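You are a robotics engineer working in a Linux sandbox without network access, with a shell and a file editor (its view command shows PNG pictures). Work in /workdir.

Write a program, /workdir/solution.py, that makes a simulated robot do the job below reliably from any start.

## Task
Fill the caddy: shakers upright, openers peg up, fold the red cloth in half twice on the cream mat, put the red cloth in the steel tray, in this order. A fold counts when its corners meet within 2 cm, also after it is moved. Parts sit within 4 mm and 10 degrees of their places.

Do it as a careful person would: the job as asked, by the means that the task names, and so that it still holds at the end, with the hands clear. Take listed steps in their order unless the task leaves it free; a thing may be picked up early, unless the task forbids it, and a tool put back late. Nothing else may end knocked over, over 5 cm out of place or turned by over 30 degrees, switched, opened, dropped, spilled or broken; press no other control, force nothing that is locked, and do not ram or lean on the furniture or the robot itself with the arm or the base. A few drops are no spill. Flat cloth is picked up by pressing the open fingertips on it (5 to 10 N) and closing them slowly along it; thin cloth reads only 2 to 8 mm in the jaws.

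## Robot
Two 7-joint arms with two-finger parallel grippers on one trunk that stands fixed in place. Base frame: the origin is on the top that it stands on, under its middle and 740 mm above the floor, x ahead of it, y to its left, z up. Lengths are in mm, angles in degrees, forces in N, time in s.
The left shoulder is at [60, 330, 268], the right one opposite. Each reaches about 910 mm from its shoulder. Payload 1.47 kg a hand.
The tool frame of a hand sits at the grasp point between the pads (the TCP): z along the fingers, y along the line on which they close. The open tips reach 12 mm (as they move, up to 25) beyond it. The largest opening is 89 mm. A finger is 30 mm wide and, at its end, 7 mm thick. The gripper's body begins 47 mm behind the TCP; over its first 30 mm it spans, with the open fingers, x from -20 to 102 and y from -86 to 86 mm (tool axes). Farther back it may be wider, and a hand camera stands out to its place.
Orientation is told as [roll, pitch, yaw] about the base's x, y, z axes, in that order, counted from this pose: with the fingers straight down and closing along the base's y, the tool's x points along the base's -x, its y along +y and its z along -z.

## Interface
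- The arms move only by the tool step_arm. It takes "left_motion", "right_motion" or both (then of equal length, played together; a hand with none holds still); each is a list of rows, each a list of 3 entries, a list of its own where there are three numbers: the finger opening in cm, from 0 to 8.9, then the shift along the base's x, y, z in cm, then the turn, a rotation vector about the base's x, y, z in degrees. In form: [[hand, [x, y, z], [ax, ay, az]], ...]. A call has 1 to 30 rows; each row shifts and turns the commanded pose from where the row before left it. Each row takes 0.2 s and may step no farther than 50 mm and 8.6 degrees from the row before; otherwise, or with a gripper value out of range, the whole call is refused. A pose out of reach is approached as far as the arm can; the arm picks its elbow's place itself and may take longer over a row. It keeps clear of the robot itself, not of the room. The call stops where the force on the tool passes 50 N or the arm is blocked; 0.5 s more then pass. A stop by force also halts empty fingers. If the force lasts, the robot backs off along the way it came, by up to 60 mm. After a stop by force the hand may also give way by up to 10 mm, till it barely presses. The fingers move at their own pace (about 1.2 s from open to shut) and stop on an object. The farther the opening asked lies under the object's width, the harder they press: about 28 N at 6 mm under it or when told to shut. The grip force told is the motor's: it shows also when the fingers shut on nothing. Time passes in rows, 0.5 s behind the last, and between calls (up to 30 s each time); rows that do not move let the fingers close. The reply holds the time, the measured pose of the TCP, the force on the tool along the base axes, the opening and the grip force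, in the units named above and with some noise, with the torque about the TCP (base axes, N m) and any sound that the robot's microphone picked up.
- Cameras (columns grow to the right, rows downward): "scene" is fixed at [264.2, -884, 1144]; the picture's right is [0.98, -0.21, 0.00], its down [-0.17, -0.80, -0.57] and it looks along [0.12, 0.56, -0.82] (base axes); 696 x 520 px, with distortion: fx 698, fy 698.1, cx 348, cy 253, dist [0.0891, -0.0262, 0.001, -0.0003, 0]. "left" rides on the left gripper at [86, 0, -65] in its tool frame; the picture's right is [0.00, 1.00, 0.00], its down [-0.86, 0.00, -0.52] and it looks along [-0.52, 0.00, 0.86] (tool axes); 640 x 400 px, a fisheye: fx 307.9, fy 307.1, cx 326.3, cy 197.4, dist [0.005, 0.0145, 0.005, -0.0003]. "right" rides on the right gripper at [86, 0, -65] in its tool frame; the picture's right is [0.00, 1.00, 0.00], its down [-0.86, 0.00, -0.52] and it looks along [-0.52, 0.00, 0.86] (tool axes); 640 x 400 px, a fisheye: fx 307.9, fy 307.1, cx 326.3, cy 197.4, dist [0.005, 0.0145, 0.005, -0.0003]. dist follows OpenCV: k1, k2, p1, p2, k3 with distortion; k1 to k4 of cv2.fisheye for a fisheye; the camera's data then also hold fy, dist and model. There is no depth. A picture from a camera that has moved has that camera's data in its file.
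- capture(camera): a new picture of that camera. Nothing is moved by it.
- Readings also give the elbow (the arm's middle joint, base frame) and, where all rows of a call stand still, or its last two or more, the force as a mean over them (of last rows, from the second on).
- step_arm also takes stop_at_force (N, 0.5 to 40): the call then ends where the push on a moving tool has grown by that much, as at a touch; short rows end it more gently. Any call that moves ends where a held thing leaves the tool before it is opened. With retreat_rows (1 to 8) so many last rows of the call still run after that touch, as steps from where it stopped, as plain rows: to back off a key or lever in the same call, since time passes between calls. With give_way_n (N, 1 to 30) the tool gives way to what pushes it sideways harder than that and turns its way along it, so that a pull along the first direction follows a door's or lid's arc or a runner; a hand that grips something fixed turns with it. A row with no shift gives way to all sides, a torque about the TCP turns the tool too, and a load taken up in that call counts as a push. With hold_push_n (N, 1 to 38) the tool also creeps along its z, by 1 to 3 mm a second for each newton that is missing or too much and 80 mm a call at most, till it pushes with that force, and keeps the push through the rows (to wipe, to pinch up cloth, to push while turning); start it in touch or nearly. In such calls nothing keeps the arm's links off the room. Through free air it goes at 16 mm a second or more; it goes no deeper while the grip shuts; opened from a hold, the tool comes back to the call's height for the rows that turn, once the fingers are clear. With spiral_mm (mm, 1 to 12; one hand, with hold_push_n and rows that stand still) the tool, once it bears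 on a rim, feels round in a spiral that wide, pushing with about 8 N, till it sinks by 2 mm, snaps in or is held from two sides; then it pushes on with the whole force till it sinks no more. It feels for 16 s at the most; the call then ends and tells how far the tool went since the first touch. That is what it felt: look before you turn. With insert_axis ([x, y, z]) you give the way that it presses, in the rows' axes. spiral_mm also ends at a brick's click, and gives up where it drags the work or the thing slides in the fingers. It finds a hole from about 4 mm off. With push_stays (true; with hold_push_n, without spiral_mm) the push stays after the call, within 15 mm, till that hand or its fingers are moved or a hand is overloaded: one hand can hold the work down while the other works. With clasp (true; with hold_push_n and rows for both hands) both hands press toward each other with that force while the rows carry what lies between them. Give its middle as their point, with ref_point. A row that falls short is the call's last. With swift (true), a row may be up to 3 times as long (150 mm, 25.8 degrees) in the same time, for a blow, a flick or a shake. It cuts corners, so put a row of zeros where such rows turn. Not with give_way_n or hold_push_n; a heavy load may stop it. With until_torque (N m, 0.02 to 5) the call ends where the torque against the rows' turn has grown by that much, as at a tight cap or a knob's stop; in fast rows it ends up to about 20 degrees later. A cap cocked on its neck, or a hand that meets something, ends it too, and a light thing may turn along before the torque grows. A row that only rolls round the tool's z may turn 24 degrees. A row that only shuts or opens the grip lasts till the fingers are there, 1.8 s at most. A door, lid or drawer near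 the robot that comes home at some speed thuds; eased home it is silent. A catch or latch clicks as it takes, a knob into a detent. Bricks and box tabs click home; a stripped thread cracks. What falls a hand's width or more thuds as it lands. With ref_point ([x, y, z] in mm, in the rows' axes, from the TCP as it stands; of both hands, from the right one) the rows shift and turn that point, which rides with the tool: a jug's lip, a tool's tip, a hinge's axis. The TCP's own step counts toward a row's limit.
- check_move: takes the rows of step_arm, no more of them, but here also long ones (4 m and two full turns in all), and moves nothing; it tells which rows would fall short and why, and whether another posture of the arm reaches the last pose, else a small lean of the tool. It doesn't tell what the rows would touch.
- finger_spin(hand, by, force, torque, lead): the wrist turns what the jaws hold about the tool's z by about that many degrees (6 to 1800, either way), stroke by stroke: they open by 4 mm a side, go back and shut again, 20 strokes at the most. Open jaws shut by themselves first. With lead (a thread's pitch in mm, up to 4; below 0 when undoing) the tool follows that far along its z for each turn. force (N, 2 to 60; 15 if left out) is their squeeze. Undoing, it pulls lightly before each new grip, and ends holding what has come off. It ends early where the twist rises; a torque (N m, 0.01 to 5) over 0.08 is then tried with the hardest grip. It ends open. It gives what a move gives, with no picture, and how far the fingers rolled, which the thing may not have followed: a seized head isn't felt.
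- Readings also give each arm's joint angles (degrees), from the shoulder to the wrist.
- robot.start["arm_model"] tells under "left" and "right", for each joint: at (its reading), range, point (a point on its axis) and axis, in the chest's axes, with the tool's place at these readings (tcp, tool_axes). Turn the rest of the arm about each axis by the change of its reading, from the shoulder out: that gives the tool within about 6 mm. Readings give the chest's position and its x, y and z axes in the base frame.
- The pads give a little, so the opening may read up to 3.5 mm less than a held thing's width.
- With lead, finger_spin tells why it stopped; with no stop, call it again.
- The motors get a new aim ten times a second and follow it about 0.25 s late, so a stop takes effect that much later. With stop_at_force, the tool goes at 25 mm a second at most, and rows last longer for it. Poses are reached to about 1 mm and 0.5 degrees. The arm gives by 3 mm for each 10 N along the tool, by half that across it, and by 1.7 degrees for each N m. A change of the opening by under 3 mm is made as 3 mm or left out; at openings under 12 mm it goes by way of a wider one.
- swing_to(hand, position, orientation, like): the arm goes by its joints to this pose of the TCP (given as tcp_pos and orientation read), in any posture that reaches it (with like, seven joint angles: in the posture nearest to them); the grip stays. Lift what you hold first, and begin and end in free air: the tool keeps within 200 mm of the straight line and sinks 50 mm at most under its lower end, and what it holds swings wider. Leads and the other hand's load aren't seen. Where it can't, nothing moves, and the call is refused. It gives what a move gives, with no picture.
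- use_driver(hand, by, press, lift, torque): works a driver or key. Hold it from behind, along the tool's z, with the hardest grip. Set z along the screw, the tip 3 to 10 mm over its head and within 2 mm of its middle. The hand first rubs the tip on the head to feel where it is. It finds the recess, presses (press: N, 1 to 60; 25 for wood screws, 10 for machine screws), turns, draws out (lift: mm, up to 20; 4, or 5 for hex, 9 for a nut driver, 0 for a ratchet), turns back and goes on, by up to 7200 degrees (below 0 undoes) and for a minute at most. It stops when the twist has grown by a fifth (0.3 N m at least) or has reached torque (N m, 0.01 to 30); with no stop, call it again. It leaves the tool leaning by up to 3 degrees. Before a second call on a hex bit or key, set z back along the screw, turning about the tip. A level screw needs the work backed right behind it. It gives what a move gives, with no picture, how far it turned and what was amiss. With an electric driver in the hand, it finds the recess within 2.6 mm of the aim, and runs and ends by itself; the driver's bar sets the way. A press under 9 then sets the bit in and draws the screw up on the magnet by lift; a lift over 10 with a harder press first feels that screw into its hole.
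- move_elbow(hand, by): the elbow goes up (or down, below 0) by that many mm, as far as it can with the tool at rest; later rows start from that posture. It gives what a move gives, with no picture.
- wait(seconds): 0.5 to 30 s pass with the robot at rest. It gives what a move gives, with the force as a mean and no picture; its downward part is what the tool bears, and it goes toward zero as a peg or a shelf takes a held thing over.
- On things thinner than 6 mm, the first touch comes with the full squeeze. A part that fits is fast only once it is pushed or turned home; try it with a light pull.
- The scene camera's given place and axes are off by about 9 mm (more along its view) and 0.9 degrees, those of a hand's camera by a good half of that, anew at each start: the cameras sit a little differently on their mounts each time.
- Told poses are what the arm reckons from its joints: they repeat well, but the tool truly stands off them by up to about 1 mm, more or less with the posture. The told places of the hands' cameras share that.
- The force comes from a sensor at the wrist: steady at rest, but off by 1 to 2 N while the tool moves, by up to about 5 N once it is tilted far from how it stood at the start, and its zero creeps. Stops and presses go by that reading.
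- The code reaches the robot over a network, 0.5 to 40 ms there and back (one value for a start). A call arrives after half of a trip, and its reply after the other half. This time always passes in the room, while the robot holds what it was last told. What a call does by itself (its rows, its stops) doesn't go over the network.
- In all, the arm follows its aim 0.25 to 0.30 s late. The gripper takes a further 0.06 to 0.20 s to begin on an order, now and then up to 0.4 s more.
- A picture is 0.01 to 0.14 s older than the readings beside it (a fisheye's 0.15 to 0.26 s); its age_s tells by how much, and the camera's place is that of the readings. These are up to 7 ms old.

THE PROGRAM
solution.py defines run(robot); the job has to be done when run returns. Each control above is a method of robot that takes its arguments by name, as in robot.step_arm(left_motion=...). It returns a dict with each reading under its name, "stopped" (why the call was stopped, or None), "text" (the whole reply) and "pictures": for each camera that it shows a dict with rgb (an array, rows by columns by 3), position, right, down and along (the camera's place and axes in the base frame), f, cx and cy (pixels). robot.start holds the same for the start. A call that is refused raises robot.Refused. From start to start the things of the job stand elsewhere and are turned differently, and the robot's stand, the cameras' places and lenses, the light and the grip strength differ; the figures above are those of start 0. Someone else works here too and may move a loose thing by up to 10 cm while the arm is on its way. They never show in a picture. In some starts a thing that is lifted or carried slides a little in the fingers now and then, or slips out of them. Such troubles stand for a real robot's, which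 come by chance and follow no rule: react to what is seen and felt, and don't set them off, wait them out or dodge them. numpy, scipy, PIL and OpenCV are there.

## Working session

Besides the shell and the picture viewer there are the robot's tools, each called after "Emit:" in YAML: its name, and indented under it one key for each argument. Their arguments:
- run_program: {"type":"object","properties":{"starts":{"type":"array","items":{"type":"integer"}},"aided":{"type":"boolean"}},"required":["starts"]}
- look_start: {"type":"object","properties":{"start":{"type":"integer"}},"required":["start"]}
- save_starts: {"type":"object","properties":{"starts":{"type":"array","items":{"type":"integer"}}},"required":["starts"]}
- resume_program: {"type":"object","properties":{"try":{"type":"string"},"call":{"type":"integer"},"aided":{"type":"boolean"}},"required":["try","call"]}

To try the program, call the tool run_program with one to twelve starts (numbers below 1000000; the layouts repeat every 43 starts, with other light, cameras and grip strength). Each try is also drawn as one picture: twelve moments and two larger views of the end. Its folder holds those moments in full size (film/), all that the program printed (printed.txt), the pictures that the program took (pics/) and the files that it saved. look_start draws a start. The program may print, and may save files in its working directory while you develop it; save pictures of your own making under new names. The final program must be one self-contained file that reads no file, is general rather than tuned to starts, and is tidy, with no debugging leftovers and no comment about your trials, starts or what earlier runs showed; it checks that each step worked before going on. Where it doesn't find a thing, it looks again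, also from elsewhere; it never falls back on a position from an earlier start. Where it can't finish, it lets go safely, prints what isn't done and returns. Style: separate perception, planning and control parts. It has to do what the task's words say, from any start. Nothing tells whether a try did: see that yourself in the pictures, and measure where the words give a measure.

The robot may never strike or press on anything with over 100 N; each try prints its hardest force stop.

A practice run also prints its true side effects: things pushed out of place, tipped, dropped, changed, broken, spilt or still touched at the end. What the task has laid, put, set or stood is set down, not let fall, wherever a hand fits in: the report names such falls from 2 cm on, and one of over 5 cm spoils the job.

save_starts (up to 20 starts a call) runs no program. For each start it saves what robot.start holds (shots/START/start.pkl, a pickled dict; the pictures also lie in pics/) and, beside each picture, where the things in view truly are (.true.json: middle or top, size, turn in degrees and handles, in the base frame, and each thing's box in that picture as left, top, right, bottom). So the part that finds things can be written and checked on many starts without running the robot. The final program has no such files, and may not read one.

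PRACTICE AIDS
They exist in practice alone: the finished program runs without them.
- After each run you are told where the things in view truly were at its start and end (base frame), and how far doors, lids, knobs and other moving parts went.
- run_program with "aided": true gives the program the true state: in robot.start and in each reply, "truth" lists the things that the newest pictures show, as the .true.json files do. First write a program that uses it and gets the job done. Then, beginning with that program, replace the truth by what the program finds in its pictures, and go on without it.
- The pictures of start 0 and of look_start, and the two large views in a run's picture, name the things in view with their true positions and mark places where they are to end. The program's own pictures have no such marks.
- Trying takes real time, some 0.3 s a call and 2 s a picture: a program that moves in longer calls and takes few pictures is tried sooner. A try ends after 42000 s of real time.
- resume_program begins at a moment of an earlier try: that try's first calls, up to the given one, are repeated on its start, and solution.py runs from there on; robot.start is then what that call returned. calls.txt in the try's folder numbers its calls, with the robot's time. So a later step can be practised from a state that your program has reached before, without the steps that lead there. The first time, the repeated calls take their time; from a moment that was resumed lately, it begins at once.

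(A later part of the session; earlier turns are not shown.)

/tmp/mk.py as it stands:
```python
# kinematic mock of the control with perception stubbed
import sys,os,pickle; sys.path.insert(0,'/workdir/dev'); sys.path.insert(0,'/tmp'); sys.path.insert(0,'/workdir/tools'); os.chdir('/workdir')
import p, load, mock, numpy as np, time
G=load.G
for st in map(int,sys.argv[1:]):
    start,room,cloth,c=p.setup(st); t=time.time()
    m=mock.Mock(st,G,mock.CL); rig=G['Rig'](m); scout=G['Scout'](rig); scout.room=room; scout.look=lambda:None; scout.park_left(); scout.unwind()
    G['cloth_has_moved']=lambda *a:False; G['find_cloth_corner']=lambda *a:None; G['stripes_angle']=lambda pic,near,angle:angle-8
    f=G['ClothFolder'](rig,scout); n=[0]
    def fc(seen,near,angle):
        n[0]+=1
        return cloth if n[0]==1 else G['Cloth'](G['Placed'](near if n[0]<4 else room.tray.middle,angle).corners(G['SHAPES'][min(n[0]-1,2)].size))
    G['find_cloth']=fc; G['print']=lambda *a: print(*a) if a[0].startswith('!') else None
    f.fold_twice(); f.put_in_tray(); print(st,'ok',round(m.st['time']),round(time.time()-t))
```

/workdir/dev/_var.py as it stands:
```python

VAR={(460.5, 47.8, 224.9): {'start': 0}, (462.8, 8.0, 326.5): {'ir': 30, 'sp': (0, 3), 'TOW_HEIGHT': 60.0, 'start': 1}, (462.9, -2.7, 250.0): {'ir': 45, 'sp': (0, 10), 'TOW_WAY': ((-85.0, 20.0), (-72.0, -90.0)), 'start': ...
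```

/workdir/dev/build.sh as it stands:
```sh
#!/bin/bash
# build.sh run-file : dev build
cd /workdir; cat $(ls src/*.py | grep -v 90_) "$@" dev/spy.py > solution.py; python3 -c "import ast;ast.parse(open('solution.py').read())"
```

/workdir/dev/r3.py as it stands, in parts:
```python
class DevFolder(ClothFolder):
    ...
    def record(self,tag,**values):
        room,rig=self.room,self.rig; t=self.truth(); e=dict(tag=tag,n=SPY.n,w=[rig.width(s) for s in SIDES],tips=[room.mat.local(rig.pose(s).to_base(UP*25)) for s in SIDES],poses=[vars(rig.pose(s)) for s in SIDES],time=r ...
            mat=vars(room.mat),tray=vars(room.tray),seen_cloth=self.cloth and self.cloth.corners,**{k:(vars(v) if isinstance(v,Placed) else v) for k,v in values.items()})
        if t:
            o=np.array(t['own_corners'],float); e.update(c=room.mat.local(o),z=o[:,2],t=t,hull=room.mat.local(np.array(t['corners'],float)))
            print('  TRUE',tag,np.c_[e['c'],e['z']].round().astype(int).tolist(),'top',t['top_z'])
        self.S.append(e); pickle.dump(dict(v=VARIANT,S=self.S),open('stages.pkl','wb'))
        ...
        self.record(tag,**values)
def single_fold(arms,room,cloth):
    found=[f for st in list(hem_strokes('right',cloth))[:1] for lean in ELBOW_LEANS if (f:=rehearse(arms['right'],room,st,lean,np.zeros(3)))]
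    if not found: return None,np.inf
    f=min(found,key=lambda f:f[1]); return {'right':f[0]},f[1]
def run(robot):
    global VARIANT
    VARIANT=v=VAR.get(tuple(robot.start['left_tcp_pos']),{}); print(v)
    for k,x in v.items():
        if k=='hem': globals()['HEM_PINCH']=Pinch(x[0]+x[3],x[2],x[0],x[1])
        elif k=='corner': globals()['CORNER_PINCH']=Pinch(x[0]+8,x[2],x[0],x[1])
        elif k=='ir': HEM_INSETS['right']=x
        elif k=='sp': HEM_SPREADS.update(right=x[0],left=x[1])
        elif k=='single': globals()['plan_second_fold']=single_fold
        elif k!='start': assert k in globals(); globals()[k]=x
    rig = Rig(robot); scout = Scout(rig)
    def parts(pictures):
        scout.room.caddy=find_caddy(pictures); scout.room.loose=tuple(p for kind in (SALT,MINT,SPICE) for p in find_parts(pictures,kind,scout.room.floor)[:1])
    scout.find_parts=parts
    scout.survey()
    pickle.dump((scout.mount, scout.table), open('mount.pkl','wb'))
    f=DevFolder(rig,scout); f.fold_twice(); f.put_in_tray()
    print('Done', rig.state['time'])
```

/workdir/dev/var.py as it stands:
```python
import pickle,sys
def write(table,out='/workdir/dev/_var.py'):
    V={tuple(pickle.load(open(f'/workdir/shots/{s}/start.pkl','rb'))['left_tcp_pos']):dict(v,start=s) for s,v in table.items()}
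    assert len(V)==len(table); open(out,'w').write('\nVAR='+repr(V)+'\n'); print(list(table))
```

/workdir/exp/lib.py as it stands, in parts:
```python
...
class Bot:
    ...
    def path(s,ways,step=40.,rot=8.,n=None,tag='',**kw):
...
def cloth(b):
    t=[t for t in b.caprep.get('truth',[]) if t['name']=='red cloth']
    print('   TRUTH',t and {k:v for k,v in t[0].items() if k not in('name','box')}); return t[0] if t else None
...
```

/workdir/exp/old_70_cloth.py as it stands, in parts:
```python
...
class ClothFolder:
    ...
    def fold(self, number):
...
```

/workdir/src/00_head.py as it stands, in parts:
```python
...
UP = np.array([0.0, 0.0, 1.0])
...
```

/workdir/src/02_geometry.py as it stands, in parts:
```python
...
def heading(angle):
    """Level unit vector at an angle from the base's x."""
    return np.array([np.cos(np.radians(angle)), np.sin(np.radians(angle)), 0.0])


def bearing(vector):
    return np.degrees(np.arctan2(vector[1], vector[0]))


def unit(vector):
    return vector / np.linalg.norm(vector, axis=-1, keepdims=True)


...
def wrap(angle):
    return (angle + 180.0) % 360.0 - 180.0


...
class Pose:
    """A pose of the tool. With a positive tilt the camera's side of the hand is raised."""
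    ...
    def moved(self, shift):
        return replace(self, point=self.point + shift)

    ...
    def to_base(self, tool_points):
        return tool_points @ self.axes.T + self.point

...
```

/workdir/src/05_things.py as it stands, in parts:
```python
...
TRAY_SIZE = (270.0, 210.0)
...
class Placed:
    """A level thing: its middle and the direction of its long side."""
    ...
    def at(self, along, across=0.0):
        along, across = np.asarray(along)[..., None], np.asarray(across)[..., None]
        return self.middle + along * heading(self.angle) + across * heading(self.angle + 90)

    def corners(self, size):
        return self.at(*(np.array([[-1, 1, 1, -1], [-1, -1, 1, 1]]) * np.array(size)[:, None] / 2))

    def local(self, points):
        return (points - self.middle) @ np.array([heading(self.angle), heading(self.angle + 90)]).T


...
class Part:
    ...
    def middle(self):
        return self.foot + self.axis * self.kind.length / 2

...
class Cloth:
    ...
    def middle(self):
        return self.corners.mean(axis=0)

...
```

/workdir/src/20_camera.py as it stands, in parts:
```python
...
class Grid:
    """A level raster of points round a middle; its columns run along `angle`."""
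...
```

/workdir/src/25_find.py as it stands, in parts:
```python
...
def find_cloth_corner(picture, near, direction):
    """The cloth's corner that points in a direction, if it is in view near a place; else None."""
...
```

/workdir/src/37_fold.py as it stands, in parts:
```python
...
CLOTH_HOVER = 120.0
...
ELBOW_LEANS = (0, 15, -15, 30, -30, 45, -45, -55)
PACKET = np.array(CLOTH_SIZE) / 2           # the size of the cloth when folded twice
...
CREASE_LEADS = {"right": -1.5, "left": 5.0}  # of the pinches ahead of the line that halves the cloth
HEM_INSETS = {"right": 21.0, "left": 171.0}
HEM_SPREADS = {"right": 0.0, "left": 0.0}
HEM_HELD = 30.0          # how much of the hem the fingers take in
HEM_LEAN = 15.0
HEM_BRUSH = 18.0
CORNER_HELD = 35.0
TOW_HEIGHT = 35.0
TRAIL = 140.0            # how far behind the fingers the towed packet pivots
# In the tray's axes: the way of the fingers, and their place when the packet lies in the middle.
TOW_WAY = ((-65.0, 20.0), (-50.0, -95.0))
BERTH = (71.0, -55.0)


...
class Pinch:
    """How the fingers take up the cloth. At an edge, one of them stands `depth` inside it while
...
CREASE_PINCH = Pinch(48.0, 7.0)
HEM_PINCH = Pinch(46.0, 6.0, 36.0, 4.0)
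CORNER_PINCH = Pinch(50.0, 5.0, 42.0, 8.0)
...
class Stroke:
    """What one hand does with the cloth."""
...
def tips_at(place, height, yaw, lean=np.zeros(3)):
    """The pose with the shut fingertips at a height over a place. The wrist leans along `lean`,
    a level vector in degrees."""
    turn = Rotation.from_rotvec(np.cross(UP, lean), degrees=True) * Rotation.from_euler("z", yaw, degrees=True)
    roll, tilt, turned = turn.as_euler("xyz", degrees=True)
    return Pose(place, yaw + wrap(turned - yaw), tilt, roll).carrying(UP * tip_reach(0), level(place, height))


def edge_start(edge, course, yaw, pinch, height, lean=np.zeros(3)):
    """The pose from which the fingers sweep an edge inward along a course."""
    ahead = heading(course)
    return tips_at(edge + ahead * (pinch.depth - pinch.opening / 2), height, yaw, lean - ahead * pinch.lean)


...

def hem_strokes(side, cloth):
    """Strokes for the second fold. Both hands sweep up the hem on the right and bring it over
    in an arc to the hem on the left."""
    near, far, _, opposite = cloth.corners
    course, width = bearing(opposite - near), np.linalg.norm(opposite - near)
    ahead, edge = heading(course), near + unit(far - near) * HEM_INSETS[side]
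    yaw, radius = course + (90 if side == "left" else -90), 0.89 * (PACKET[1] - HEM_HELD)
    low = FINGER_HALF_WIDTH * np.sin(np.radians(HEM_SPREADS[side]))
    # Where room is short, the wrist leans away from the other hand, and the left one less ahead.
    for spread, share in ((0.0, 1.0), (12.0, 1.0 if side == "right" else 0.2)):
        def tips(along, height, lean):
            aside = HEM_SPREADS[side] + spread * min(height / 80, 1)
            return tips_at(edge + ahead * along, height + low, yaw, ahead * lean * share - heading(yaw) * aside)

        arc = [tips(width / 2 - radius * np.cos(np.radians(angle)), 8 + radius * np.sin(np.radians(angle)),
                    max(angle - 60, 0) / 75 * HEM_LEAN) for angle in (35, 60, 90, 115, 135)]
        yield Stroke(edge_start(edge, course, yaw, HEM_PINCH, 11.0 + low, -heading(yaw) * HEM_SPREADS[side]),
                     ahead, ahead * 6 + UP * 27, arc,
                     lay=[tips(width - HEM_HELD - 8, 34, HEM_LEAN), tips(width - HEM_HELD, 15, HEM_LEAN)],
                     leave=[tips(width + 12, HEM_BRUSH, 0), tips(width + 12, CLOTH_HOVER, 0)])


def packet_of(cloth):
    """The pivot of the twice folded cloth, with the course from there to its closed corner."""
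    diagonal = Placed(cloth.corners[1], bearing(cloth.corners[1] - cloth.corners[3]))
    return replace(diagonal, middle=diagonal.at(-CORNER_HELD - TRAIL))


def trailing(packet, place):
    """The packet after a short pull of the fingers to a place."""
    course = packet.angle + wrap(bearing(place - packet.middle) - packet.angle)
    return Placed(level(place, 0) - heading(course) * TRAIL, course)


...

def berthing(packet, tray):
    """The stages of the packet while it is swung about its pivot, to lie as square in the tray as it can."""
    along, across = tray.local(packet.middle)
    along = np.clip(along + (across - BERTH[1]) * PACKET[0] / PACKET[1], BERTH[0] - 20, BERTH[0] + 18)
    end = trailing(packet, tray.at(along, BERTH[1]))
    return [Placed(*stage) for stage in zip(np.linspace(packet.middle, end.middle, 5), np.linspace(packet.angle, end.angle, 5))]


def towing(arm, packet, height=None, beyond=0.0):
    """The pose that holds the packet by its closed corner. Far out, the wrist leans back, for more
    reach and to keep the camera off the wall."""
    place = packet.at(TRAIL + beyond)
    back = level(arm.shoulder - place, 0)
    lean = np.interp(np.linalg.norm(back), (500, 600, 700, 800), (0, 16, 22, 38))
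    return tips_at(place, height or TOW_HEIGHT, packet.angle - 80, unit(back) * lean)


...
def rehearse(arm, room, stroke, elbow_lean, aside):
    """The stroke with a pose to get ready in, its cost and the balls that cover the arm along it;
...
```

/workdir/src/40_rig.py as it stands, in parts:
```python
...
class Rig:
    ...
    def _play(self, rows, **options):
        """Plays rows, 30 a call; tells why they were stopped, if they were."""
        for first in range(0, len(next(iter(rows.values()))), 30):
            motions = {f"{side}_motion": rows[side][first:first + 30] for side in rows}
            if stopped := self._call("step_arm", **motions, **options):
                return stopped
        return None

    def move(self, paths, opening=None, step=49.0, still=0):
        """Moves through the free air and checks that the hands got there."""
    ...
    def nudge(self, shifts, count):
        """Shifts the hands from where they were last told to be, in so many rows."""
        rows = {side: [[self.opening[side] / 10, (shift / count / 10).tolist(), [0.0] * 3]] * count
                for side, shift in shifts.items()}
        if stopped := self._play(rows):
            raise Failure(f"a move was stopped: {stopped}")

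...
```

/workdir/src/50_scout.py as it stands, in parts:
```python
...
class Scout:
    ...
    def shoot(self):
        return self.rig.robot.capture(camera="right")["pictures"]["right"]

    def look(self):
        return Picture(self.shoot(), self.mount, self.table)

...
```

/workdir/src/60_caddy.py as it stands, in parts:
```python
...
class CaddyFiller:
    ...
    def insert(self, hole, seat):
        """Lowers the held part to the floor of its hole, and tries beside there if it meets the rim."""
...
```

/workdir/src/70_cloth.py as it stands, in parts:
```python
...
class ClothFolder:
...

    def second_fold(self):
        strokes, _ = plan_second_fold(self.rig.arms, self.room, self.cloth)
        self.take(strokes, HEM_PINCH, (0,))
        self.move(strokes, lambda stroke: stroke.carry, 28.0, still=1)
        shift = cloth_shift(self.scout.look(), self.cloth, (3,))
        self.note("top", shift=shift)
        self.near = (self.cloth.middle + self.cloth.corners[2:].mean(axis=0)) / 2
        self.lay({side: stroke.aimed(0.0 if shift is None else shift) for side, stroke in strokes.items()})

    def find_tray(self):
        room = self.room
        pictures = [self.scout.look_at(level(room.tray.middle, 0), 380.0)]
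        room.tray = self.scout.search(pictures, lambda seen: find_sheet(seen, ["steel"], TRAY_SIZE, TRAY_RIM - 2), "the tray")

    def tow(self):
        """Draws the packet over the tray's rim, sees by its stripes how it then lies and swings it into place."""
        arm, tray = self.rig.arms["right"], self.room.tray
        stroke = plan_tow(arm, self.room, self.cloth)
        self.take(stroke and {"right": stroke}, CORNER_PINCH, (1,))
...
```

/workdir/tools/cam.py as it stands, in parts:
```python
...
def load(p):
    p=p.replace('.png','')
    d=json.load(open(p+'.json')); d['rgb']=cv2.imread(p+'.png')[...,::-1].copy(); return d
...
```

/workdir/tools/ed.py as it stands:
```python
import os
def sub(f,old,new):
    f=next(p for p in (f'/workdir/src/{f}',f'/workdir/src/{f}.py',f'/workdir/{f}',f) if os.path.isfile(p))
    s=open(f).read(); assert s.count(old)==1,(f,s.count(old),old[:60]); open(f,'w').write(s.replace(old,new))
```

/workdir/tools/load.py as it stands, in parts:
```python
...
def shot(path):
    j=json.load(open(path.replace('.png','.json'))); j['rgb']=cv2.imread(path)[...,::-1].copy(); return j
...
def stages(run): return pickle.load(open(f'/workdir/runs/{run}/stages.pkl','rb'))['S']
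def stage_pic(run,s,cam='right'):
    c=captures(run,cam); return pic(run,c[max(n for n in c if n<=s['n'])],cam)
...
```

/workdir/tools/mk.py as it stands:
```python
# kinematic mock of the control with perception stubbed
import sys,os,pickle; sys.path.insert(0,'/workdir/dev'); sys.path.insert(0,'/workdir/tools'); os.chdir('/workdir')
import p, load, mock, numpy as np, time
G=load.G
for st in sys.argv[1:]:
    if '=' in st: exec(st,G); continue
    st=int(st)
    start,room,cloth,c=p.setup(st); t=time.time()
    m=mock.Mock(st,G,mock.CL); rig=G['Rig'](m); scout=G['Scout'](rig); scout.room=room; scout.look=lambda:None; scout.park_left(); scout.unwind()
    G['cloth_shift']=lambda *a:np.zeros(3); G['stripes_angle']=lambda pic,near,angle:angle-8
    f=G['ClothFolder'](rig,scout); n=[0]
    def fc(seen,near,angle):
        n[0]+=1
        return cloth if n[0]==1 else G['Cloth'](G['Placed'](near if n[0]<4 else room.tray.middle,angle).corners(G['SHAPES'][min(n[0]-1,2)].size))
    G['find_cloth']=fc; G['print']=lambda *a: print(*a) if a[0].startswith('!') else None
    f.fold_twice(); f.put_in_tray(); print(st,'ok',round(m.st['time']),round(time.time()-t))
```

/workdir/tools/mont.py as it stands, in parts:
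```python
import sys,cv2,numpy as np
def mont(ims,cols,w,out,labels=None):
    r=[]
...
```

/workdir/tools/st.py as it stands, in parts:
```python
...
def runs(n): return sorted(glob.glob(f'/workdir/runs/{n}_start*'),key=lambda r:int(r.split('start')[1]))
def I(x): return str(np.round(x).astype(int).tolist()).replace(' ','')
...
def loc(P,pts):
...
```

```bash
cd /workdir; ls runs/023_start1 runs/023_start1/pics | tr '\n' ' '; python3 - <<'EOF'
import pickle
S=pickle.load(open('runs/023_start1/stages.pkl','rb'))['S']
print([ (s['tag'],s['n']) for s in S]); print(S[-1]['t'])
EOF
```

```text
runs/023_start1: calls.txt film film.png log.pkl mount.pkl out.txt pics printed.txt solution.py stages.pkl  runs/023_start1/pics: 000_left.json 000_left.png 000_right.json 000_right.png 000_scene.json 000_scene.png 008_right.json 008_right.png 013_right.json 013_right.png 016_right.json 016_right.png 018_right.json 018_right.png 022_right.json 022_right.png 025_right.json 025_right.png 032_right.json 032_right.png 038_right.json 038_right.png 042_right.json 042_right.png 051_right.json 051_right.png 060_right.json 060_right.png 066_right.json 066_right.png 067_left.json 067_left.png 068_right.json 068_right.png 071_right.json 071_right.png 073_right.json 073_right.png 084_right.json 084_right.png 088_right.json 088_right.png 093_right.json 093_right.png 096_right.json 096_right.png 098_right.json 098_right.png 104_right.json 104_right.png 107_right.json 107_right.png 111_right.json 111_right.png 113_right.json 113_right.png 115_right.json 115_right.png [('m0', 19), ('pre', 25), ('lift', 29), ('laid', 32), ('m1', 39), ('pre', 47), ('lift', 53), ('top', 55), ('laid', 57), ('m2', 66), ('pre', 70), ('lift', 74), ('tow', 76), ('laid', 78), ('m2', 86), ('m2', 89), ('m2', 91), ('m2', 93)]
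{'name': 'red cloth', 'centre': [621.0, -299.0, 11.0], 'corners': [[541.0, -373.0, 35.0], [724.0, -338.0, 19.0], [697.0, -213.0, 9.0], [515.0, -247.0, 12.0]], 'top_z': 46.0, 'own_corners': [[515.0, -249.0, 7.0], [515.0, -247.0, 12.0], [525.0, -255.0, 17.0], [524.0, -253.0, 5.0]], 'lies_open': 0.25}
```

```bash
cd /workdir; python3 - <<'EOF'
import sys; sys.path.insert(0,'tools')
from load import *
from mont import mont
ims=[];lab=[]
for run in ('023_start0','023_start1'):
    S=stages(run)
    for i in (8,9,12):
        s=S[i]; p=stage_pic(run,s); ims.append(p.shot['rgb'][...,::-1].copy()); lab.append(run[9:]+s['tag'])
    print(S[9]['t'], S[9]['hull'].round())
mont(ims,3,560,'view/c.png',lab)
EOF
```

```text
{'name': 'red cloth', 'centre': [466.0, 129.0, 8.0], 'corners': [[375.0, 49.0, 6.0], [565.0, 67.0, 19.0], [555.0, 201.0, 13.0], [365.0, 193.0, 7.0]], 'top_z': 23.0, 'own_corners': [[365.0, 193.0, 7.0], [370.0, 192.0, 13.0], [380.0, 183.0, 22.0], [375.0, 191.0, 5.0]], 'lies_open': 0.27} [[-54.  20.]
 [136.  38.]
 [126. 172.]
 [-64. 164.]]
{'name': 'red cloth', 'centre': [465.0, 124.0, 9.0], 'corners': [[372.0, 48.0, 13.0], [562.0, 61.0, 20.0], [552.0, 195.0, 12.0], [369.0, 192.0, 14.0]], 'top_z': 24.0, 'own_corners': [[369.0, 192.0, 6.0], [369.0, 192.0, 14.0], [378.0, 184.0, 21.0], [378.0, 188.0, 5.0]], 'lies_open': 0.27} [[-59.  21.]
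 [131.  32.]
 [121. 166.]
 [-62. 165.]]
```

View /workdir/view/c.png

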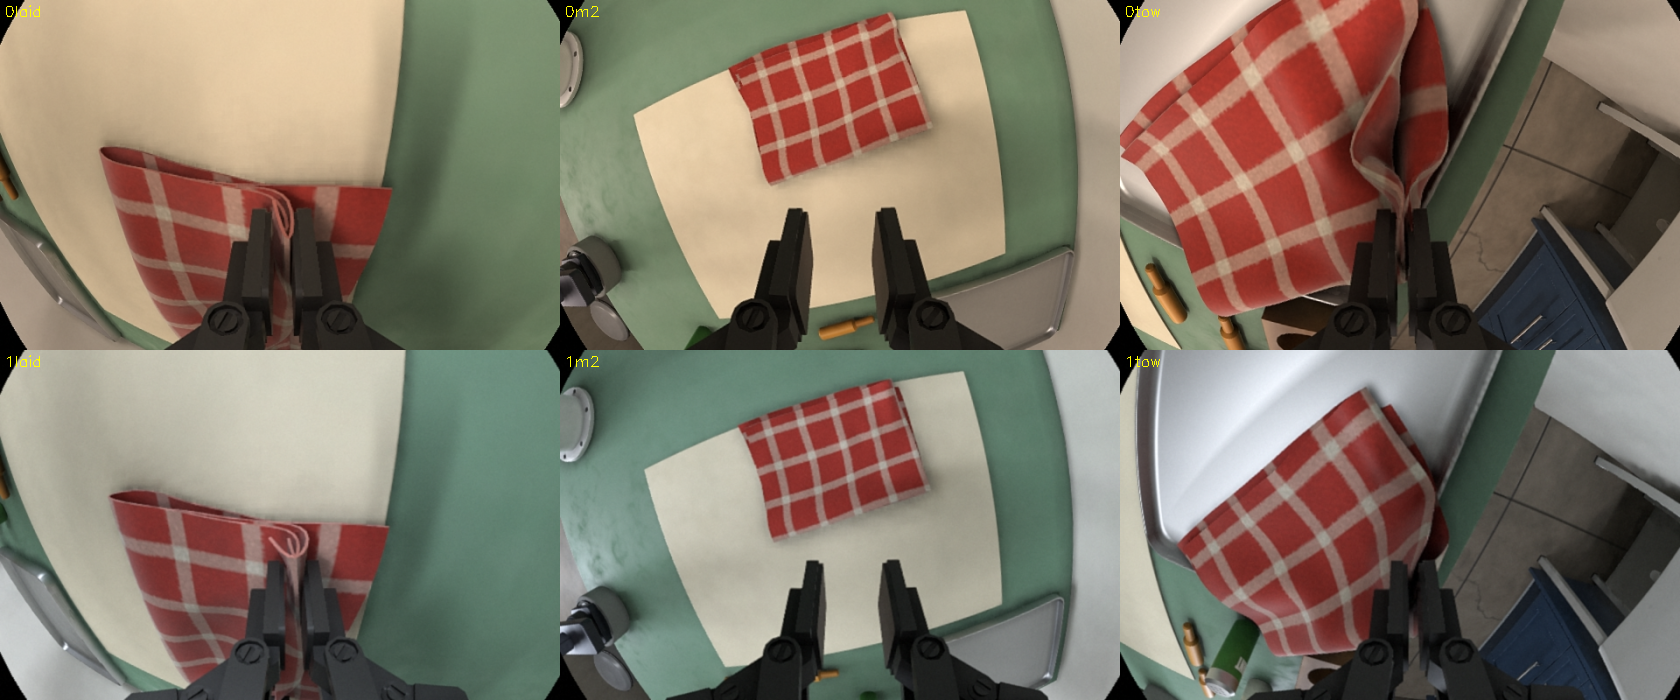

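```bash
cd /workdir; ls runs | sed 's/_start.*//' | sort | uniq -c | tr '\n' ' '; for r in 020 021 022; do grep -h "^CREASE_LEAD" runs/${r}_start*/solution.py | sort | uniq -c; python3 tools/st.py $r | sed 's/|2.*//' | grep -o "^[0-9]*:\|CREASE[^ ]*\|w[0-9./]* |1.*R\[[^]]*\]" | tr '\n' ' '; echo; done; python3 - <<'EOF'
import sys; sys.path.insert(0,'tools')
from load import *
for run in ('023_start0','023_start8','023_start1','023_start4'):
    S=stages(run); 
    print(run,'true',S[0]['c'].round().tolist(),'tips',np.round(S[1]['tips'],1).tolist(),'lift',np.round(S[2]['tips'],1).tolist())
EOF
```

```text
      1 002       1 005       1 006       3 007       4 008      12 009      12 010       4 011      12 012      12 013      12 014      12 015      12 016      12 017      12 018      12 019      12 020      12 021      12 022      12 023 0: 1: 3: 8: 11: 15: 16: 30: 31: 32: 33: 37: 
0: 1: 3: 8: 11: 15: 16: 30: 31: 32: 33: 37: 
     12 CREASE_LEADS = {"right": 1.0, "left": 5.0}  # of the pinches ahead of the line that halves the cloth
0: w2.9/3.2 |1 L[-10,2] R[-4,1] 1: w2.7/2.7 |1 L[-8,4] R[-5,3] 2: w2.7/2.7 |1 L[-6,4] R[-3,4] 4: w2.3/2.9 |1 L[-11,3] R[-5,1] 5: 7: w2.4/2.9 |1 L[-8,4] R[-6,4] 9: w2.9/2.9 |1 L[-11,3] R[-4,2] 12: w2.8/2.8 |1 L[-8,4] R[-4,4] 13: w2.8/2.8 |1 L[-6,27] R[-36,26] 14: w2.7/2.7 |1 L[-10,3] R[-3,2] 22: 23: w2.4/2.4 |1 L[-6,28] R[-37,27] 
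023_start0 true [[-201.0, 143.0], [-206.0, -139.0], [176.0, -152.0], [182.0, 130.0]] tips [[-15.7, -130.7], [-5.8, 110.3]] lift [[-15.8, -130.8], [-5.3, 110.5]]
023_start8 true [[-194.0, 150.0], [-196.0, -133.0], [187.0, -143.0], [190.0, 140.0]] tips [[-4.9, -122.9], [4.4, 117.6]] lift [[-5.6, -122.6], [4.0, 117.8]]
023_start1 true [[-196.0, 152.0], [-199.0, -131.0], [184.0, -142.0], [188.0, 141.0]] tips [[-8.1, -121.3], [0.6, 119.9]] lift [[-8.8, -121.2], [0.6, 119.2]]
023_start4 true [[-194.0, 151.0], [-195.0, -131.0], [188.0, -140.0], [190.0, 142.0]] tips [[-6.5, -123.0], [2.6, 118.4]] lift [[-6.3, -123.0], [2.5, 117.7]]
```

```bash
cd /workdir; cat > tools/tow.py <<'EOF'
import sys; sys.path.insert(0,'/workdir/tools')
from load import *
from st import runs,I,loc
for r in runs(sys.argv[1]):
    run=r.split('/')[-1]
    try: S=stages(run)
    except Exception: continue
    for i,s in enumerate(S):
        if s['tag']=='tow':
            T=s['tray']; tip=lambda x:loc(T,Pose(**x['poses'][0]).to_base(UP*25)); op=lambda x:loc(T,np.array(x['t']['own_corners'])[3])
            hd=lambda x:round(bearing(tip(x)-op(x)))
            o=f"{run[9:]} w{S[i-1]['w'][0]} from {I(tip(S[i-1]))} {hd(S[i-1])} | at {I(tip(s))} hd {hd(s)} len {np.linalg.norm(tip(s)-op(s)):.0f} model {wrap(s['packet']['angle']-T['angle']):.0f} stripes {s['stripes'] and round(wrap(s['stripes']-bearing(PACKET)-T['angle']))}"
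            if len(S)>i+2:
                h=loc(T,S[i+2]['t']['corners'])
                o+=f" | laid {I(tip(S[i+1]))} hd {hd(S[i+1])} | hull {I(h)} z{I(np.array(S[i+2]['t']['corners'])[:,2])} top {S[i+2]['t']['top_z']:.0f}"
            print(o)
EOF
python3 tools/tow.py 023; python3 - <<'EOF'
import sys; sys.path.insert(0,'tools')
from load import *
from mont import mont
ims=[];lab=[]
for run in ('023_start0','023_start1','023_start4'):
    S=stages(run)
    for i in (11,13,14):
        s=S[i]; p=stage_pic(run,s); ims.append(p.shot['rgb'][...,::-1].copy()); lab.append(run[9:]+s['tag'])
mont(ims,3,480,'view/c.png',lab)
EOF
```

```text
0 w4.0 from [-136,348] -31 | at [-49,-96] hd -82 len 176 model -78 stripes -88 | laid [83,-56] hd -36 | hull [[-59,-96],[125,-78],[124,54],[-67,49]] z[6,25,7,7] top 25
1 w4.8 from [-94,347] -30 | at [-50,-96] hd -67 len 171 model -80 stripes -81 | laid [64,-56] hd -20 | hull [[-91,-113],[92,-81],[67,45],[-115,13]] z[35,19,9,12] top 46
4 w3.6 from [-126,332] -31 | at [-50,-96] hd -93 len 184 model -77 stripes -105 | laid [92,-57] hd -45 | hull [[119,-90],[133,41],[-47,74],[-63,-69]] z[22,6,6,6] top 33
```

View /workdir/view/c.png

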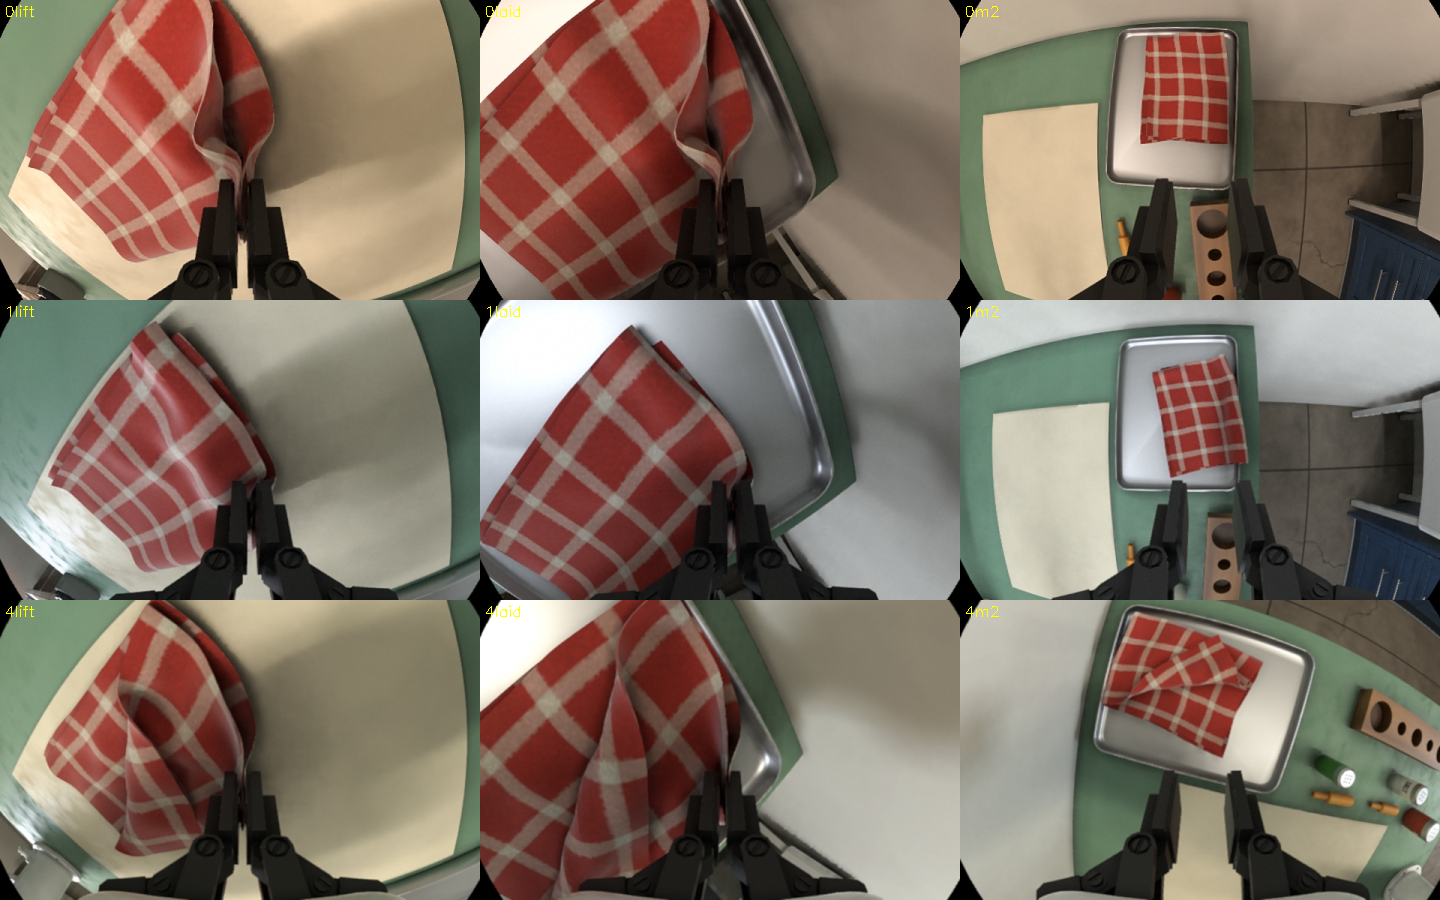

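```bash
cd /workdir; cp src/37_fold.py exp/old3_fold.py; cp src/70_cloth.py exp/old3_cloth.py; python3 - <<'EOF'
import sys; sys.path.insert(0,'tools')
from ed import sub
f='src/37_fold.py'
sub(f,'''HEM_INSETS = {"right": 21.0, "left": 171.0}
HEM_SPREADS = {"right": 0.0, "left": 0.0}
HEM_HELD = 30.0          # how much of the hem the fingers take in
''','''HEM_INSETS = {"right": 30.0, "left": 171.0}
HEM_SKEWS = {"right": 15.0, "left": 0.0}     # of the sweeps, from across the hem toward along it
HEM_HELD = 25.0          # how much of the hem the fingers take in
HEM_BACK = 2.0
''')
sub(f,'''CORNER_HELD = 35.0''','''CORNER_HELD = 42.0''')
sub(f,'''# In the tray's axes: the way of the fingers, and their place when the packet lies in the middle.
TOW_WAY = ((-65.0, 20.0), (-50.0, -95.0))
BERTH = (71.0, -55.0)
''','''TOW_WAY = ((-72.0, 20.0), (-60.0, -87.0))    # of the fingers, in the tray's axes
''')
sub(f,'HEM_PINCH = Pinch(46.0, 6.0, 36.0, 4.0)','HEM_PINCH = Pinch(48.0, 6.0, 36.0, 4.0)')
s=open(f).read(); a=s.index('def hem_strokes'); b=s.index('def packet_of')
s=s[:a]+'''def hem_strokes(side, cloth):
    """Strokes for the second fold. Both hands sweep up the hem on the right and bring it over
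    in an arc to the hem on the left."""
    near, far, _, opposite = cloth.corners
    course, width, skew = bearing(opposite - near), np.linalg.norm(opposite - near), HEM_SKEWS[side]
    ahead, edge = heading(course), near + unit(far - near) * HEM_INSETS[side]
    yaw, radius = course + (90 if side == "left" else -90), 0.89 * (PACKET[1] - 30)
    start = edge_start(edge + (ahead - heading(course - skew)) * HEM_PINCH.depth, course - skew, yaw - skew, HEM_PINCH, 11.0)
    edge = edge - unit(far - near) * HEM_BACK
    # Where room is short, the wrist leans away from the other hand, and the left one less ahead.
    for spread, share in ((0.0, 1.0), (12.0, 1.0 if side == "right" else 0.2)):
        def tips(along, height, lean):
            return tips_at(edge + ahead * along, height, yaw + skew * np.clip((along - width / 2) / radius, -1, 1),
                           ahead * lean * share - heading(yaw) * spread * min(height / 80, 1))

        arc = [tips(width / 2 - radius * np.cos(np.radians(angle)), 8 + radius * np.sin(np.radians(angle)),
                    max(angle - 60, 0) / 75 * HEM_LEAN) for angle in (35, 60, 90, 115, 135)]
        yield Stroke(start, heading(course - skew), ahead * 6 + UP * 27, arc,
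                     lay=[tips(width - HEM_HELD - 8, 34, HEM_LEAN), tips(width - HEM_HELD, 15, HEM_LEAN)],
                     leave=[tips(width + 12, HEM_BRUSH, 0), tips(width + 12, CLOTH_HOVER, 0)])


'''+s[b:]
a=s.index('def berthing'); b=s.index('def towing')
s=s[:a]+'''def overhang(packet, tray):
    """How far the towed packet reaches over the tray's sides; below zero where it lies inside."""
    square = Placed(packet.at(TRAIL + CORNER_HELD - np.linalg.norm(PACKET) / 2), packet.angle + bearing(PACKET))
    return (abs(tray.local(square.corners(PACKET))) - np.array(TRAY_SIZE) / 2).max()


def berthing(packet, tray):
    """The stages of the packet while it is swung about its pivot, to lie as well inside the tray as it can."""
    places = Grid(tray.at(65, -45), (70, 70), 3.0, tray.angle).points.reshape(-1, 3)
    ends = [trailing(packet, place) for place in places if np.linalg.norm((place - packet.middle)[:2]) >= TRAIL]
    end = min(ends or [packet], key=lambda end: overhang(end, tray))
    return [Placed(*stage) for stage in zip(np.linspace(packet.middle, end.middle, 5), np.linspace(packet.angle, end.angle, 5))]


'''+s[b:]
open(f,'w').write(s)
EOF
(python3 tools/p.py 0 22 4 9 13 > /tmp/a.txt &  python3 tools/p.py "HEM_SKEWS['right']=30" 0 22 4 9 13 > /tmp/b.txt; wait); cat /tmp/a.txt /tmp/b.txt;  python3 tools/diag.py "HEM_SKEWS['right']=25" 13
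```

```text
0 [429.  30.] 0 end 120 5.6s [-12,-5,94] [-12,-5,93] | 3.2 [-16,0,-101] [50,72,65] | [29,-3,-16]
22 [429. -70.] 0 end 120 5.3s [-16,-5,93] [-6,-3,94] | 2.7 [-24,4,-103] [52,52,62] | [18,-2,-24]
4 [353. -29.] 45 end 180 14.4s [0,-4,67] [-34,1,8] | 2.6 [12,80,-124] [15,0,78] | [25,-2,-52]
9 [282. -29.] 45 end 150 18.5s [-16,-5,73] [-42,2,20] | 5.6 [-23,-48,-108] [4,0,86] | [11,-1,-45]
13 [282.  42.] 45 end 180 19.1s [-3,-4,78] [-73,34,116] | 7.2 [-6,61,-126] [-43,-80,95] | [28,-2,-42]
HEM_SKEWS['right']=30
0 [429.  30.] 0 end 120 6.0s [-12,-5,94] [-12,-5,93] | 2.8 [-17,-2,-103] [50,72,65] | [29,-3,-16]
22 [429. -70.] 0 end 120 5.4s [-16,-5,93] [-6,-3,94] | 2.3 [-25,1,-104] [52,52,62] | [18,-2,-24]
4 [353. -29.] 45 end 180 16.4s [0,-4,67] [-34,1,8] | 2.0 [16,87,-122] [15,0,78] | [25,-2,-52]
9 NONE
13 [282.  42.] 45 end 180 20.7s [-3,-4,78] [-73,34,116] | 4.2 [-11,67,-132] [-43,-80,95] | [28,-2,-42]
13 90 f1 2.3 f2 inf
   r 0 on5j1 on5j1 on5j1 on8j7 sl8j7g9@19 on1j7 sl5j7g-89@17 sl12j7g-94@18
   r 1 on6j1 on6j1 on8j7 on8j7 sl11j7g-22@21 on4j7 sl8j7g-89@17 sl14j7g-83@18
   l 0 on6j1 on5j1 on4j1 on6j4 on6j4 on6j4 on6j4 on6j4
   l 1 sl4j4g-23@3 sl4j4g5@3 on8j4 on8j4 on8j4 on8j4 on8j4 sl3j4g22@8
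13 120 f1 2.3 f2 7.1
   r 0 sl-23j1g37@19 sl-26j1g37@19 sl-32j1g37@19 on6j7 sl8j7g24@21 sl0 sl3j7g-59@16 sl11j7g-67@14
   r 1 sl-24j1g19@21 sl-29j1g19@21 on7j7 on8j7 sl11j7g2@21 sl0 on9j7 sl15j7g-87@15
   l 0 on6j4 on6j1 on4j1 on6j4 on6j4 on6j4 on6j4 on6j4
   l 1 sl6j4g-19@3 sl5j4g10@3 on2j4 on8j4 on8j4 sl3j4g60@3 sl3j4g60@3 sl5j4g21@7
13 150 f1 2.1 f2 6.4
   r 0 sl-24j1g38@17 sl-27j1g38@17 sl-32j1g38@17 on5j7 sl7j7g38@17 sl0 on1j7 sl10j7g-74@18
   r 1 sl-25j1g39@17 sl-29j1g39@17 on5j7 on1j7 sl11j7g22@21 sl0 sl5j7g-71@17 sl14j7g-75@14
   l 0 sl3j4g-17@4 sl2j4g15@3 on5j1 on6j4 on6j4 on6j4 on6j4 sl3j4g37@3
   l 1 sl8j4g-15@3 sl7j4g15@3 sl4j4g61@3 sl3j4g61@3 sl2j4g61@3 sl5j4g61@3 sl5j4g61@3 sl7j4g19@5
13 180 f1 1.6 f2 4.8
   r 0 sl-26j1g38@17 sl-29j1g38@17 sl-33j1g38@17 sl14j7g38@17 sl6j7g38@17 sl0 on1j7 sl9j7g-88@15
   r 1 sl-27j1g39@17 sl-29j1g39@17 sl-34j1g39@17 on6j7 sl12j7g35@21 sl0 sl2j7g-75@17 sl13j7g-89@18
   l 0 sl6j4g-14@3 sl5j4g17@3 on7j1 on6j4 on6j4 on7j4 sl4j4g43@17 sl6j4g33@4
   l 1 sl11j4g-14@3 sl10j4g17@3 on3j4 sl5j4g61@11 sl5j4g61@11 sl7j4g61@11 sl8j4g61@11 sl10j4g16@5
```

```bash
cd /workdir; python3 - <<'EOF'
import sys; sys.path.insert(0,'tools')
from ed import sub
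f='src/37_fold.py'
sub(f,'''    # Where room is short, the wrist leans away from the other hand, and the left one less ahead.
    for spread, share in ((0.0, 1.0), (12.0, 1.0 if side == "right" else 0.2)):
''','''    for spread, back in HEM_LEANS[side]:
''')
sub(f,'''ahead * lean * share - heading(yaw)''','''ahead * (lean - back * along / width) - heading(yaw)''')
sub(f,'''HEM_BACK = 2.0
''','''HEM_BACK = 2.0
# Where room is short, the wrists lean apart and back, by so many degrees.
HEM_LEANS = {"right": ((0, 0), (12, 0)), "left": ((0, 0), (12, 12), (14, 22))}
''')
EOF
(python3 tools/diag.py "HEM_SKEWS['right']=25" 9 | grep -A5 "9 1[258]0" > /tmp/a.txt &  python3 tools/diag.py "HEM_SKEWS['right']=25" 13 | grep -A5 "13 1[258]0"> /tmp/b.txt; wait); cat /tmp/a.txt /tmp/b.txt
```

```text
9 120 f1 1.0 f2 inf
   r 0 on6j1 on6j1 on7j7 on8j7 sl0 sl8j7g-50@17 sl15j7g-60@17 sl21j7g-66@17
   r 1 on6j1 on6j4 on8j7 sl3j7g-1@21 sl0 sl11j7g-49@17 sl16j7g-54@17 sl20j4g-57@17
   l 0 sl10j4g-29@4 on6j1 on3j4 sl4j4g43@17 on7j4 sl4j4g43@17 on3j4 sl5j1g-8@21
   l 1 sl18j4g-21@3 sl17j4g4@3 sl12j4g55@3 sl11j4g59@3 sl11j4g59@3 sl13j4g59@3 sl13j4g48@21 sl5j1g-25@11
   l 2 sl25j4g-21@3 sl24j4g4@3 sl20j4g43@19 sl19j4g43@19 sl19j4g43@19 sl20j4g43@19 sl20j4g43@21 sl5j1g-30@12
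9 150 f1 1.0 f2 inf
   r 0 sl-12j1g38@17 sl-16j1g38@17 on5j7 on8j7 sl0 on9j7 sl12j7g-60@17 sl20j7g-75@17
   r 1 sl-15j1g25@21 sl-24j1g25@21 on8j7 on8j7 sl0 on2j7 on3j1 on9j1
   l 0 sl10j4g-23@4 sl10j4g6@3 on3j4 sl4j4g43@17 on7j4 sl5j4g43@17 on3j4 sl8j1g-3@4
   l 1 sl18j4g-22@3 sl17j4g6@3 sl12j4g60@3 sl11j4g60@3 sl12j4g60@3 sl14j4g60@3 sl13j4g46@4 sl8j1g-24@11
   l 2 sl26j4g-22@3 sl24j4g6@3 sl20j4g43@19 sl20j4g43@19 sl20j4g43@19 sl21j4g43@19 sl21j4g40@5 sl8j1g-29@12
9 180 f1 1.0 f2 inf
   r 0 sl-14j1g38@17 sl-17j1g38@17 sl-24j1g38@17 on6j7 sl0 back sl10j7g-45@17 sl18j7g-52@17
   r 1 sl-15j1g39@17 sl-21j1g39@17 on7j7 on8j7 sl0 back on9j7 sl22j7g-67@15
   l 0 sl11j4g-20@3 sl11j4g9@3 on3j4 sl5j4g43@17 sl3j4g43@17 sl7j4g43@17 sl8j4g43@17 sl11j1g-9@4
   l 1 sl19j4g-20@3 sl18j4g9@3 sl14j4g60@17 sl13j4g60@17 sl13j4g60@17 sl14j4g60@17 sl14j4g40@5 sl11j1g-26@5
   l 2 sl27j4g-20@3 sl25j4g9@3 sl21j4g43@19 sl21j4g43@19 sl21j4g43@19 sl21j4g43@19 on9j4 sl11j1g-29@6
13 120 f1 2.3 f2 4.7
   r 0 sl-23j1g37@19 sl-26j1g37@19 sl-32j1g37@19 on6j7 sl8j7g24@21 sl0 sl3j7g-59@16 sl11j7g-67@14
   r 1 sl-24j1g19@21 sl-29j1g19@21 on7j7 on8j7 sl11j7g2@21 sl0 on9j7 sl15j7g-87@15
   l 0 on6j4 on6j1 on4j1 on6j4 on6j4 on6j4 on6j4 on6j4
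   l 1 sl10j4g-19@3 sl9j4g10@3 on3j4 sl3j4g60@3 sl3j4g60@3 sl6j4g60@3 sl6j4g60@3 sl9j4g22@7
   l 2 sl17j4g-19@3 sl16j4g10@3 on3j4 sl11j4g43@19 sl11j4g43@19 sl13j4g43@19 sl12j1g43@19 sl16j4g18@7
13 150 f1 2.1 f2 4.5
   r 0 sl-24j1g38@17 sl-27j1g38@17 sl-32j1g38@17 on5j7 sl7j7g38@17 sl0 on1j7 sl10j7g-74@18
   r 1 sl-25j1g39@17 sl-29j1g39@17 on5j7 on1j7 sl11j7g22@21 sl0 sl5j7g-71@17 sl14j7g-75@14
   l 0 sl3j4g-17@4 sl2j4g15@3 on5j1 on6j4 on6j4 on6j4 on6j4 sl3j4g37@3
   l 1 sl11j4g-15@3 sl10j4g15@3 on3j4 sl5j4g60@17 sl5j4g60@17 sl8j4g60@17 sl8j4g60@17 sl11j4g20@5
   l 2 sl19j4g-15@3 sl17j4g15@3 sl14j4g43@19 sl13j4g43@19 sl13j4g43@19 sl14j4g43@19 sl14j1g43@19 sl18j4g17@5
13 180 f1 1.6 f2 2.8
   r 0 sl-26j1g38@17 sl-29j1g38@17 sl-33j1g38@17 sl14j7g38@17 sl6j7g38@17 sl0 on1j7 sl9j7g-88@15
   r 1 sl-27j1g39@17 sl-29j1g39@17 sl-34j1g39@17 on6j7 sl12j7g35@21 sl0 sl2j7g-75@17 sl13j7g-89@18
   l 0 sl6j4g-14@3 sl5j4g17@3 on7j1 on6j4 on6j4 on7j4 sl4j4g43@17 sl6j4g33@4
   l 1 sl14j4g-14@3 sl13j4g17@3 on3j4 sl8j4g60@17 sl8j4g60@17 sl10j4g60@17 sl10j4g60@17 sl13j4g17@5
   l 2 sl21j4g-14@3 sl19j4g17@3 on3j4 sl15j4g43@19 sl15j4g43@19 sl16j4g43@19 sl16j1g43@19 sl20j4g14@5
```

```bash
cd /workdir; python3 - <<'EOF'
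import sys; sys.path.insert(0,'tools')
from ed import sub
f='src/37_fold.py'
sub(f,'''yaw + skew * np.clip((along - width / 2) / radius, -1, 1),''','''yaw + np.interp(along - width / 2, (-radius, radius), (-skew, skew * HEM_MIRROR)),''')
sub(f,'''HEM_BACK = 2.0
''','''HEM_BACK = 2.0
HEM_MIRROR = 1.0
''')
f='dev/r3.py'
sub(f,'''def single_fold(arms,room,cloth):
    found=[f for st in list(hem_strokes('right',cloth))[:1] for lean in ELBOW_LEANS if (f:=rehearse(arms['right'],room,st,lean,np.zeros(3)))]
    if not found: return None,np.inf
    f=min(found,key=lambda f:f[1]); return {'right':f[0]},f[1]
''','''    def second_fold(self):
        super().second_fold()
        if SMOOTH is None: return
        self.scout.shoot(); self.record('m2a')
        so,g,depth,force,inset=SMOOTH; rig=self.rig
        near,far,_,opposite=self.cloth.corners; ahead=unit(opposite-near)
        corner=find_cloth_corner(self.scout.look(),opposite,bearing(far-near)+135)
        if corner is None: corner=opposite; print('! no corner')
        pose=tips_at(corner+unit(far-near)*inset-ahead*(depth-so/2),18.0,rig.pose('right').yaw)
        rig.move({'right':[pose.moved(UP*25)]},so); rig.move({'right':[pose]},step=12.0)
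        down=[*np.linspace(so,max(g,13),1+int(np.ceil((so-max(g,13))/4)))[1:]]; ws=[so]*5+down+[g]*3+down[::-1][1:]+[so,so+3,so+6]
        sh=-np.diff(np.maximum(ws,min(13,max(g,7))),prepend=so)/2
        rows=[[w/10,((-ahead*s+UP*0.01*(s!=0))/10).tolist(),[0.0]*3] for w,s in zip(ws,sh)]
        rig._play({'right':rows},hold_push_n=force); rig.opening['right']=so+6
        self.scout.shoot(); self.record('sm')
        rig.nudge({'right':UP*15},2); rig.nudge({'right':UP*90},3)
SMOOTH=None
''')
sub(f,"""        elif k=='sp': HEM_SPREADS.update(right=x[0],left=x[1])
        elif k=='single': globals()['plan_second_fold']=single_fold
""","""        elif k=='sk': HEM_SKEWS['right']=x[0]; globals()['HEM_MIRROR']=x[1]
""")
EOF
(python3 tools/p.py "HEM_SKEWS['right']=25;HEM_MIRROR=0" 4 9 13 > /tmp/a.txt &  python3 tools/p.py "HEM_SKEWS['right']=15;HEM_MIRROR=0" 4 9 13 > /tmp/b.txt; wait); cat /tmp/a.txt /tmp/b.txt; python3 tools/p.py "HEM_SKEWS['right']=0" 4 9 13
```

```text
HEM_SKEWS['right']=25;HEM_MIRROR=0
4 [353. -29.] 45 end 90 10.7s [0,-4,67] [-34,1,8] | 2.0 [-22,-49,-108] [13,0,87] | [8,-1,-51]
9 [282. -29.] 45 end 150 11.7s [-16,-5,73] [-42,2,20] | 2.5 [-25,-50,-107] [4,0,86] | [11,-1,-45]
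13 [282.  42.] 45 end 180 19.7s [-3,-4,78] [-73,34,116] | 2.8 [-4,-3,-100] [-3,-1,75] | [28,-2,-42]
HEM_SKEWS['right']=15;HEM_MIRROR=0
4 [353. -29.] 45 end 90 9.3s [0,-4,67] [-34,1,8] | 3.0 [-28,-61,-117] [13,0,87] | [8,-1,-51]
9 [282. -29.] 45 end 150 11.8s [-16,-5,73] [-42,2,20] | 3.0 [-23,-48,-108] [4,0,86] | [11,-1,-45]
13 [282.  42.] 45 end 180 18.9s [-3,-4,78] [-73,34,116] | 4.9 [-6,61,-126] [-3,-1,75] | [28,-2,-42]
HEM_SKEWS['right']=0
4 [353. -29.] 45 end 180 22.8s [0,-4,67] [-34,1,8] | 4.9 [28,86,-120] [15,0,78] | [25,-2,-52]
9 [282. -29.] 45 end 150 16.6s [-16,-5,73] [-42,2,20] | 6.4 [-28,-59,-118] [4,0,86] | [11,-1,-45]
13 NONE
```

```bash
cd /workdir; python3 - <<'EOF'
import sys; sys.path.insert(0,'dev')
import var
var.write({0:dict(sk=(0,0),SMOOTH=(28,12,36,4,22)),2:dict(sk=(0,0),SMOOTH=(28,0,36,4,22)),5:dict(sk=(0,0),SMOOTH=(34,16,38,4,22)),
14:dict(sk=(15,1)),22:dict(sk=(25,1)),1:dict(sk=(40,1),hem=(33,4,6,21),ir=33),3:dict(sk=(25,0),ir=36),4:dict(sk=(15,0),SMOOTH=(40,12,48,4,22)),
9:dict(sk=(25,0)),13:dict(sk=(25,0),hem=(34,4,6,14),ir=33),12:dict(sk=(15,0),SMOOTH=(30,18,36,2.5,22)),23:dict(sk=(15,1),ir=35)})
EOF
dev/build.sh dev/r3.py dev/_var.py; python3 tools/mk.py 0 9
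```

```text
[0, 2, 5, 14, 22, 1, 3, 4, 9, 13, 12, 23]
0 ok 97 11
9 ok 106 22
```

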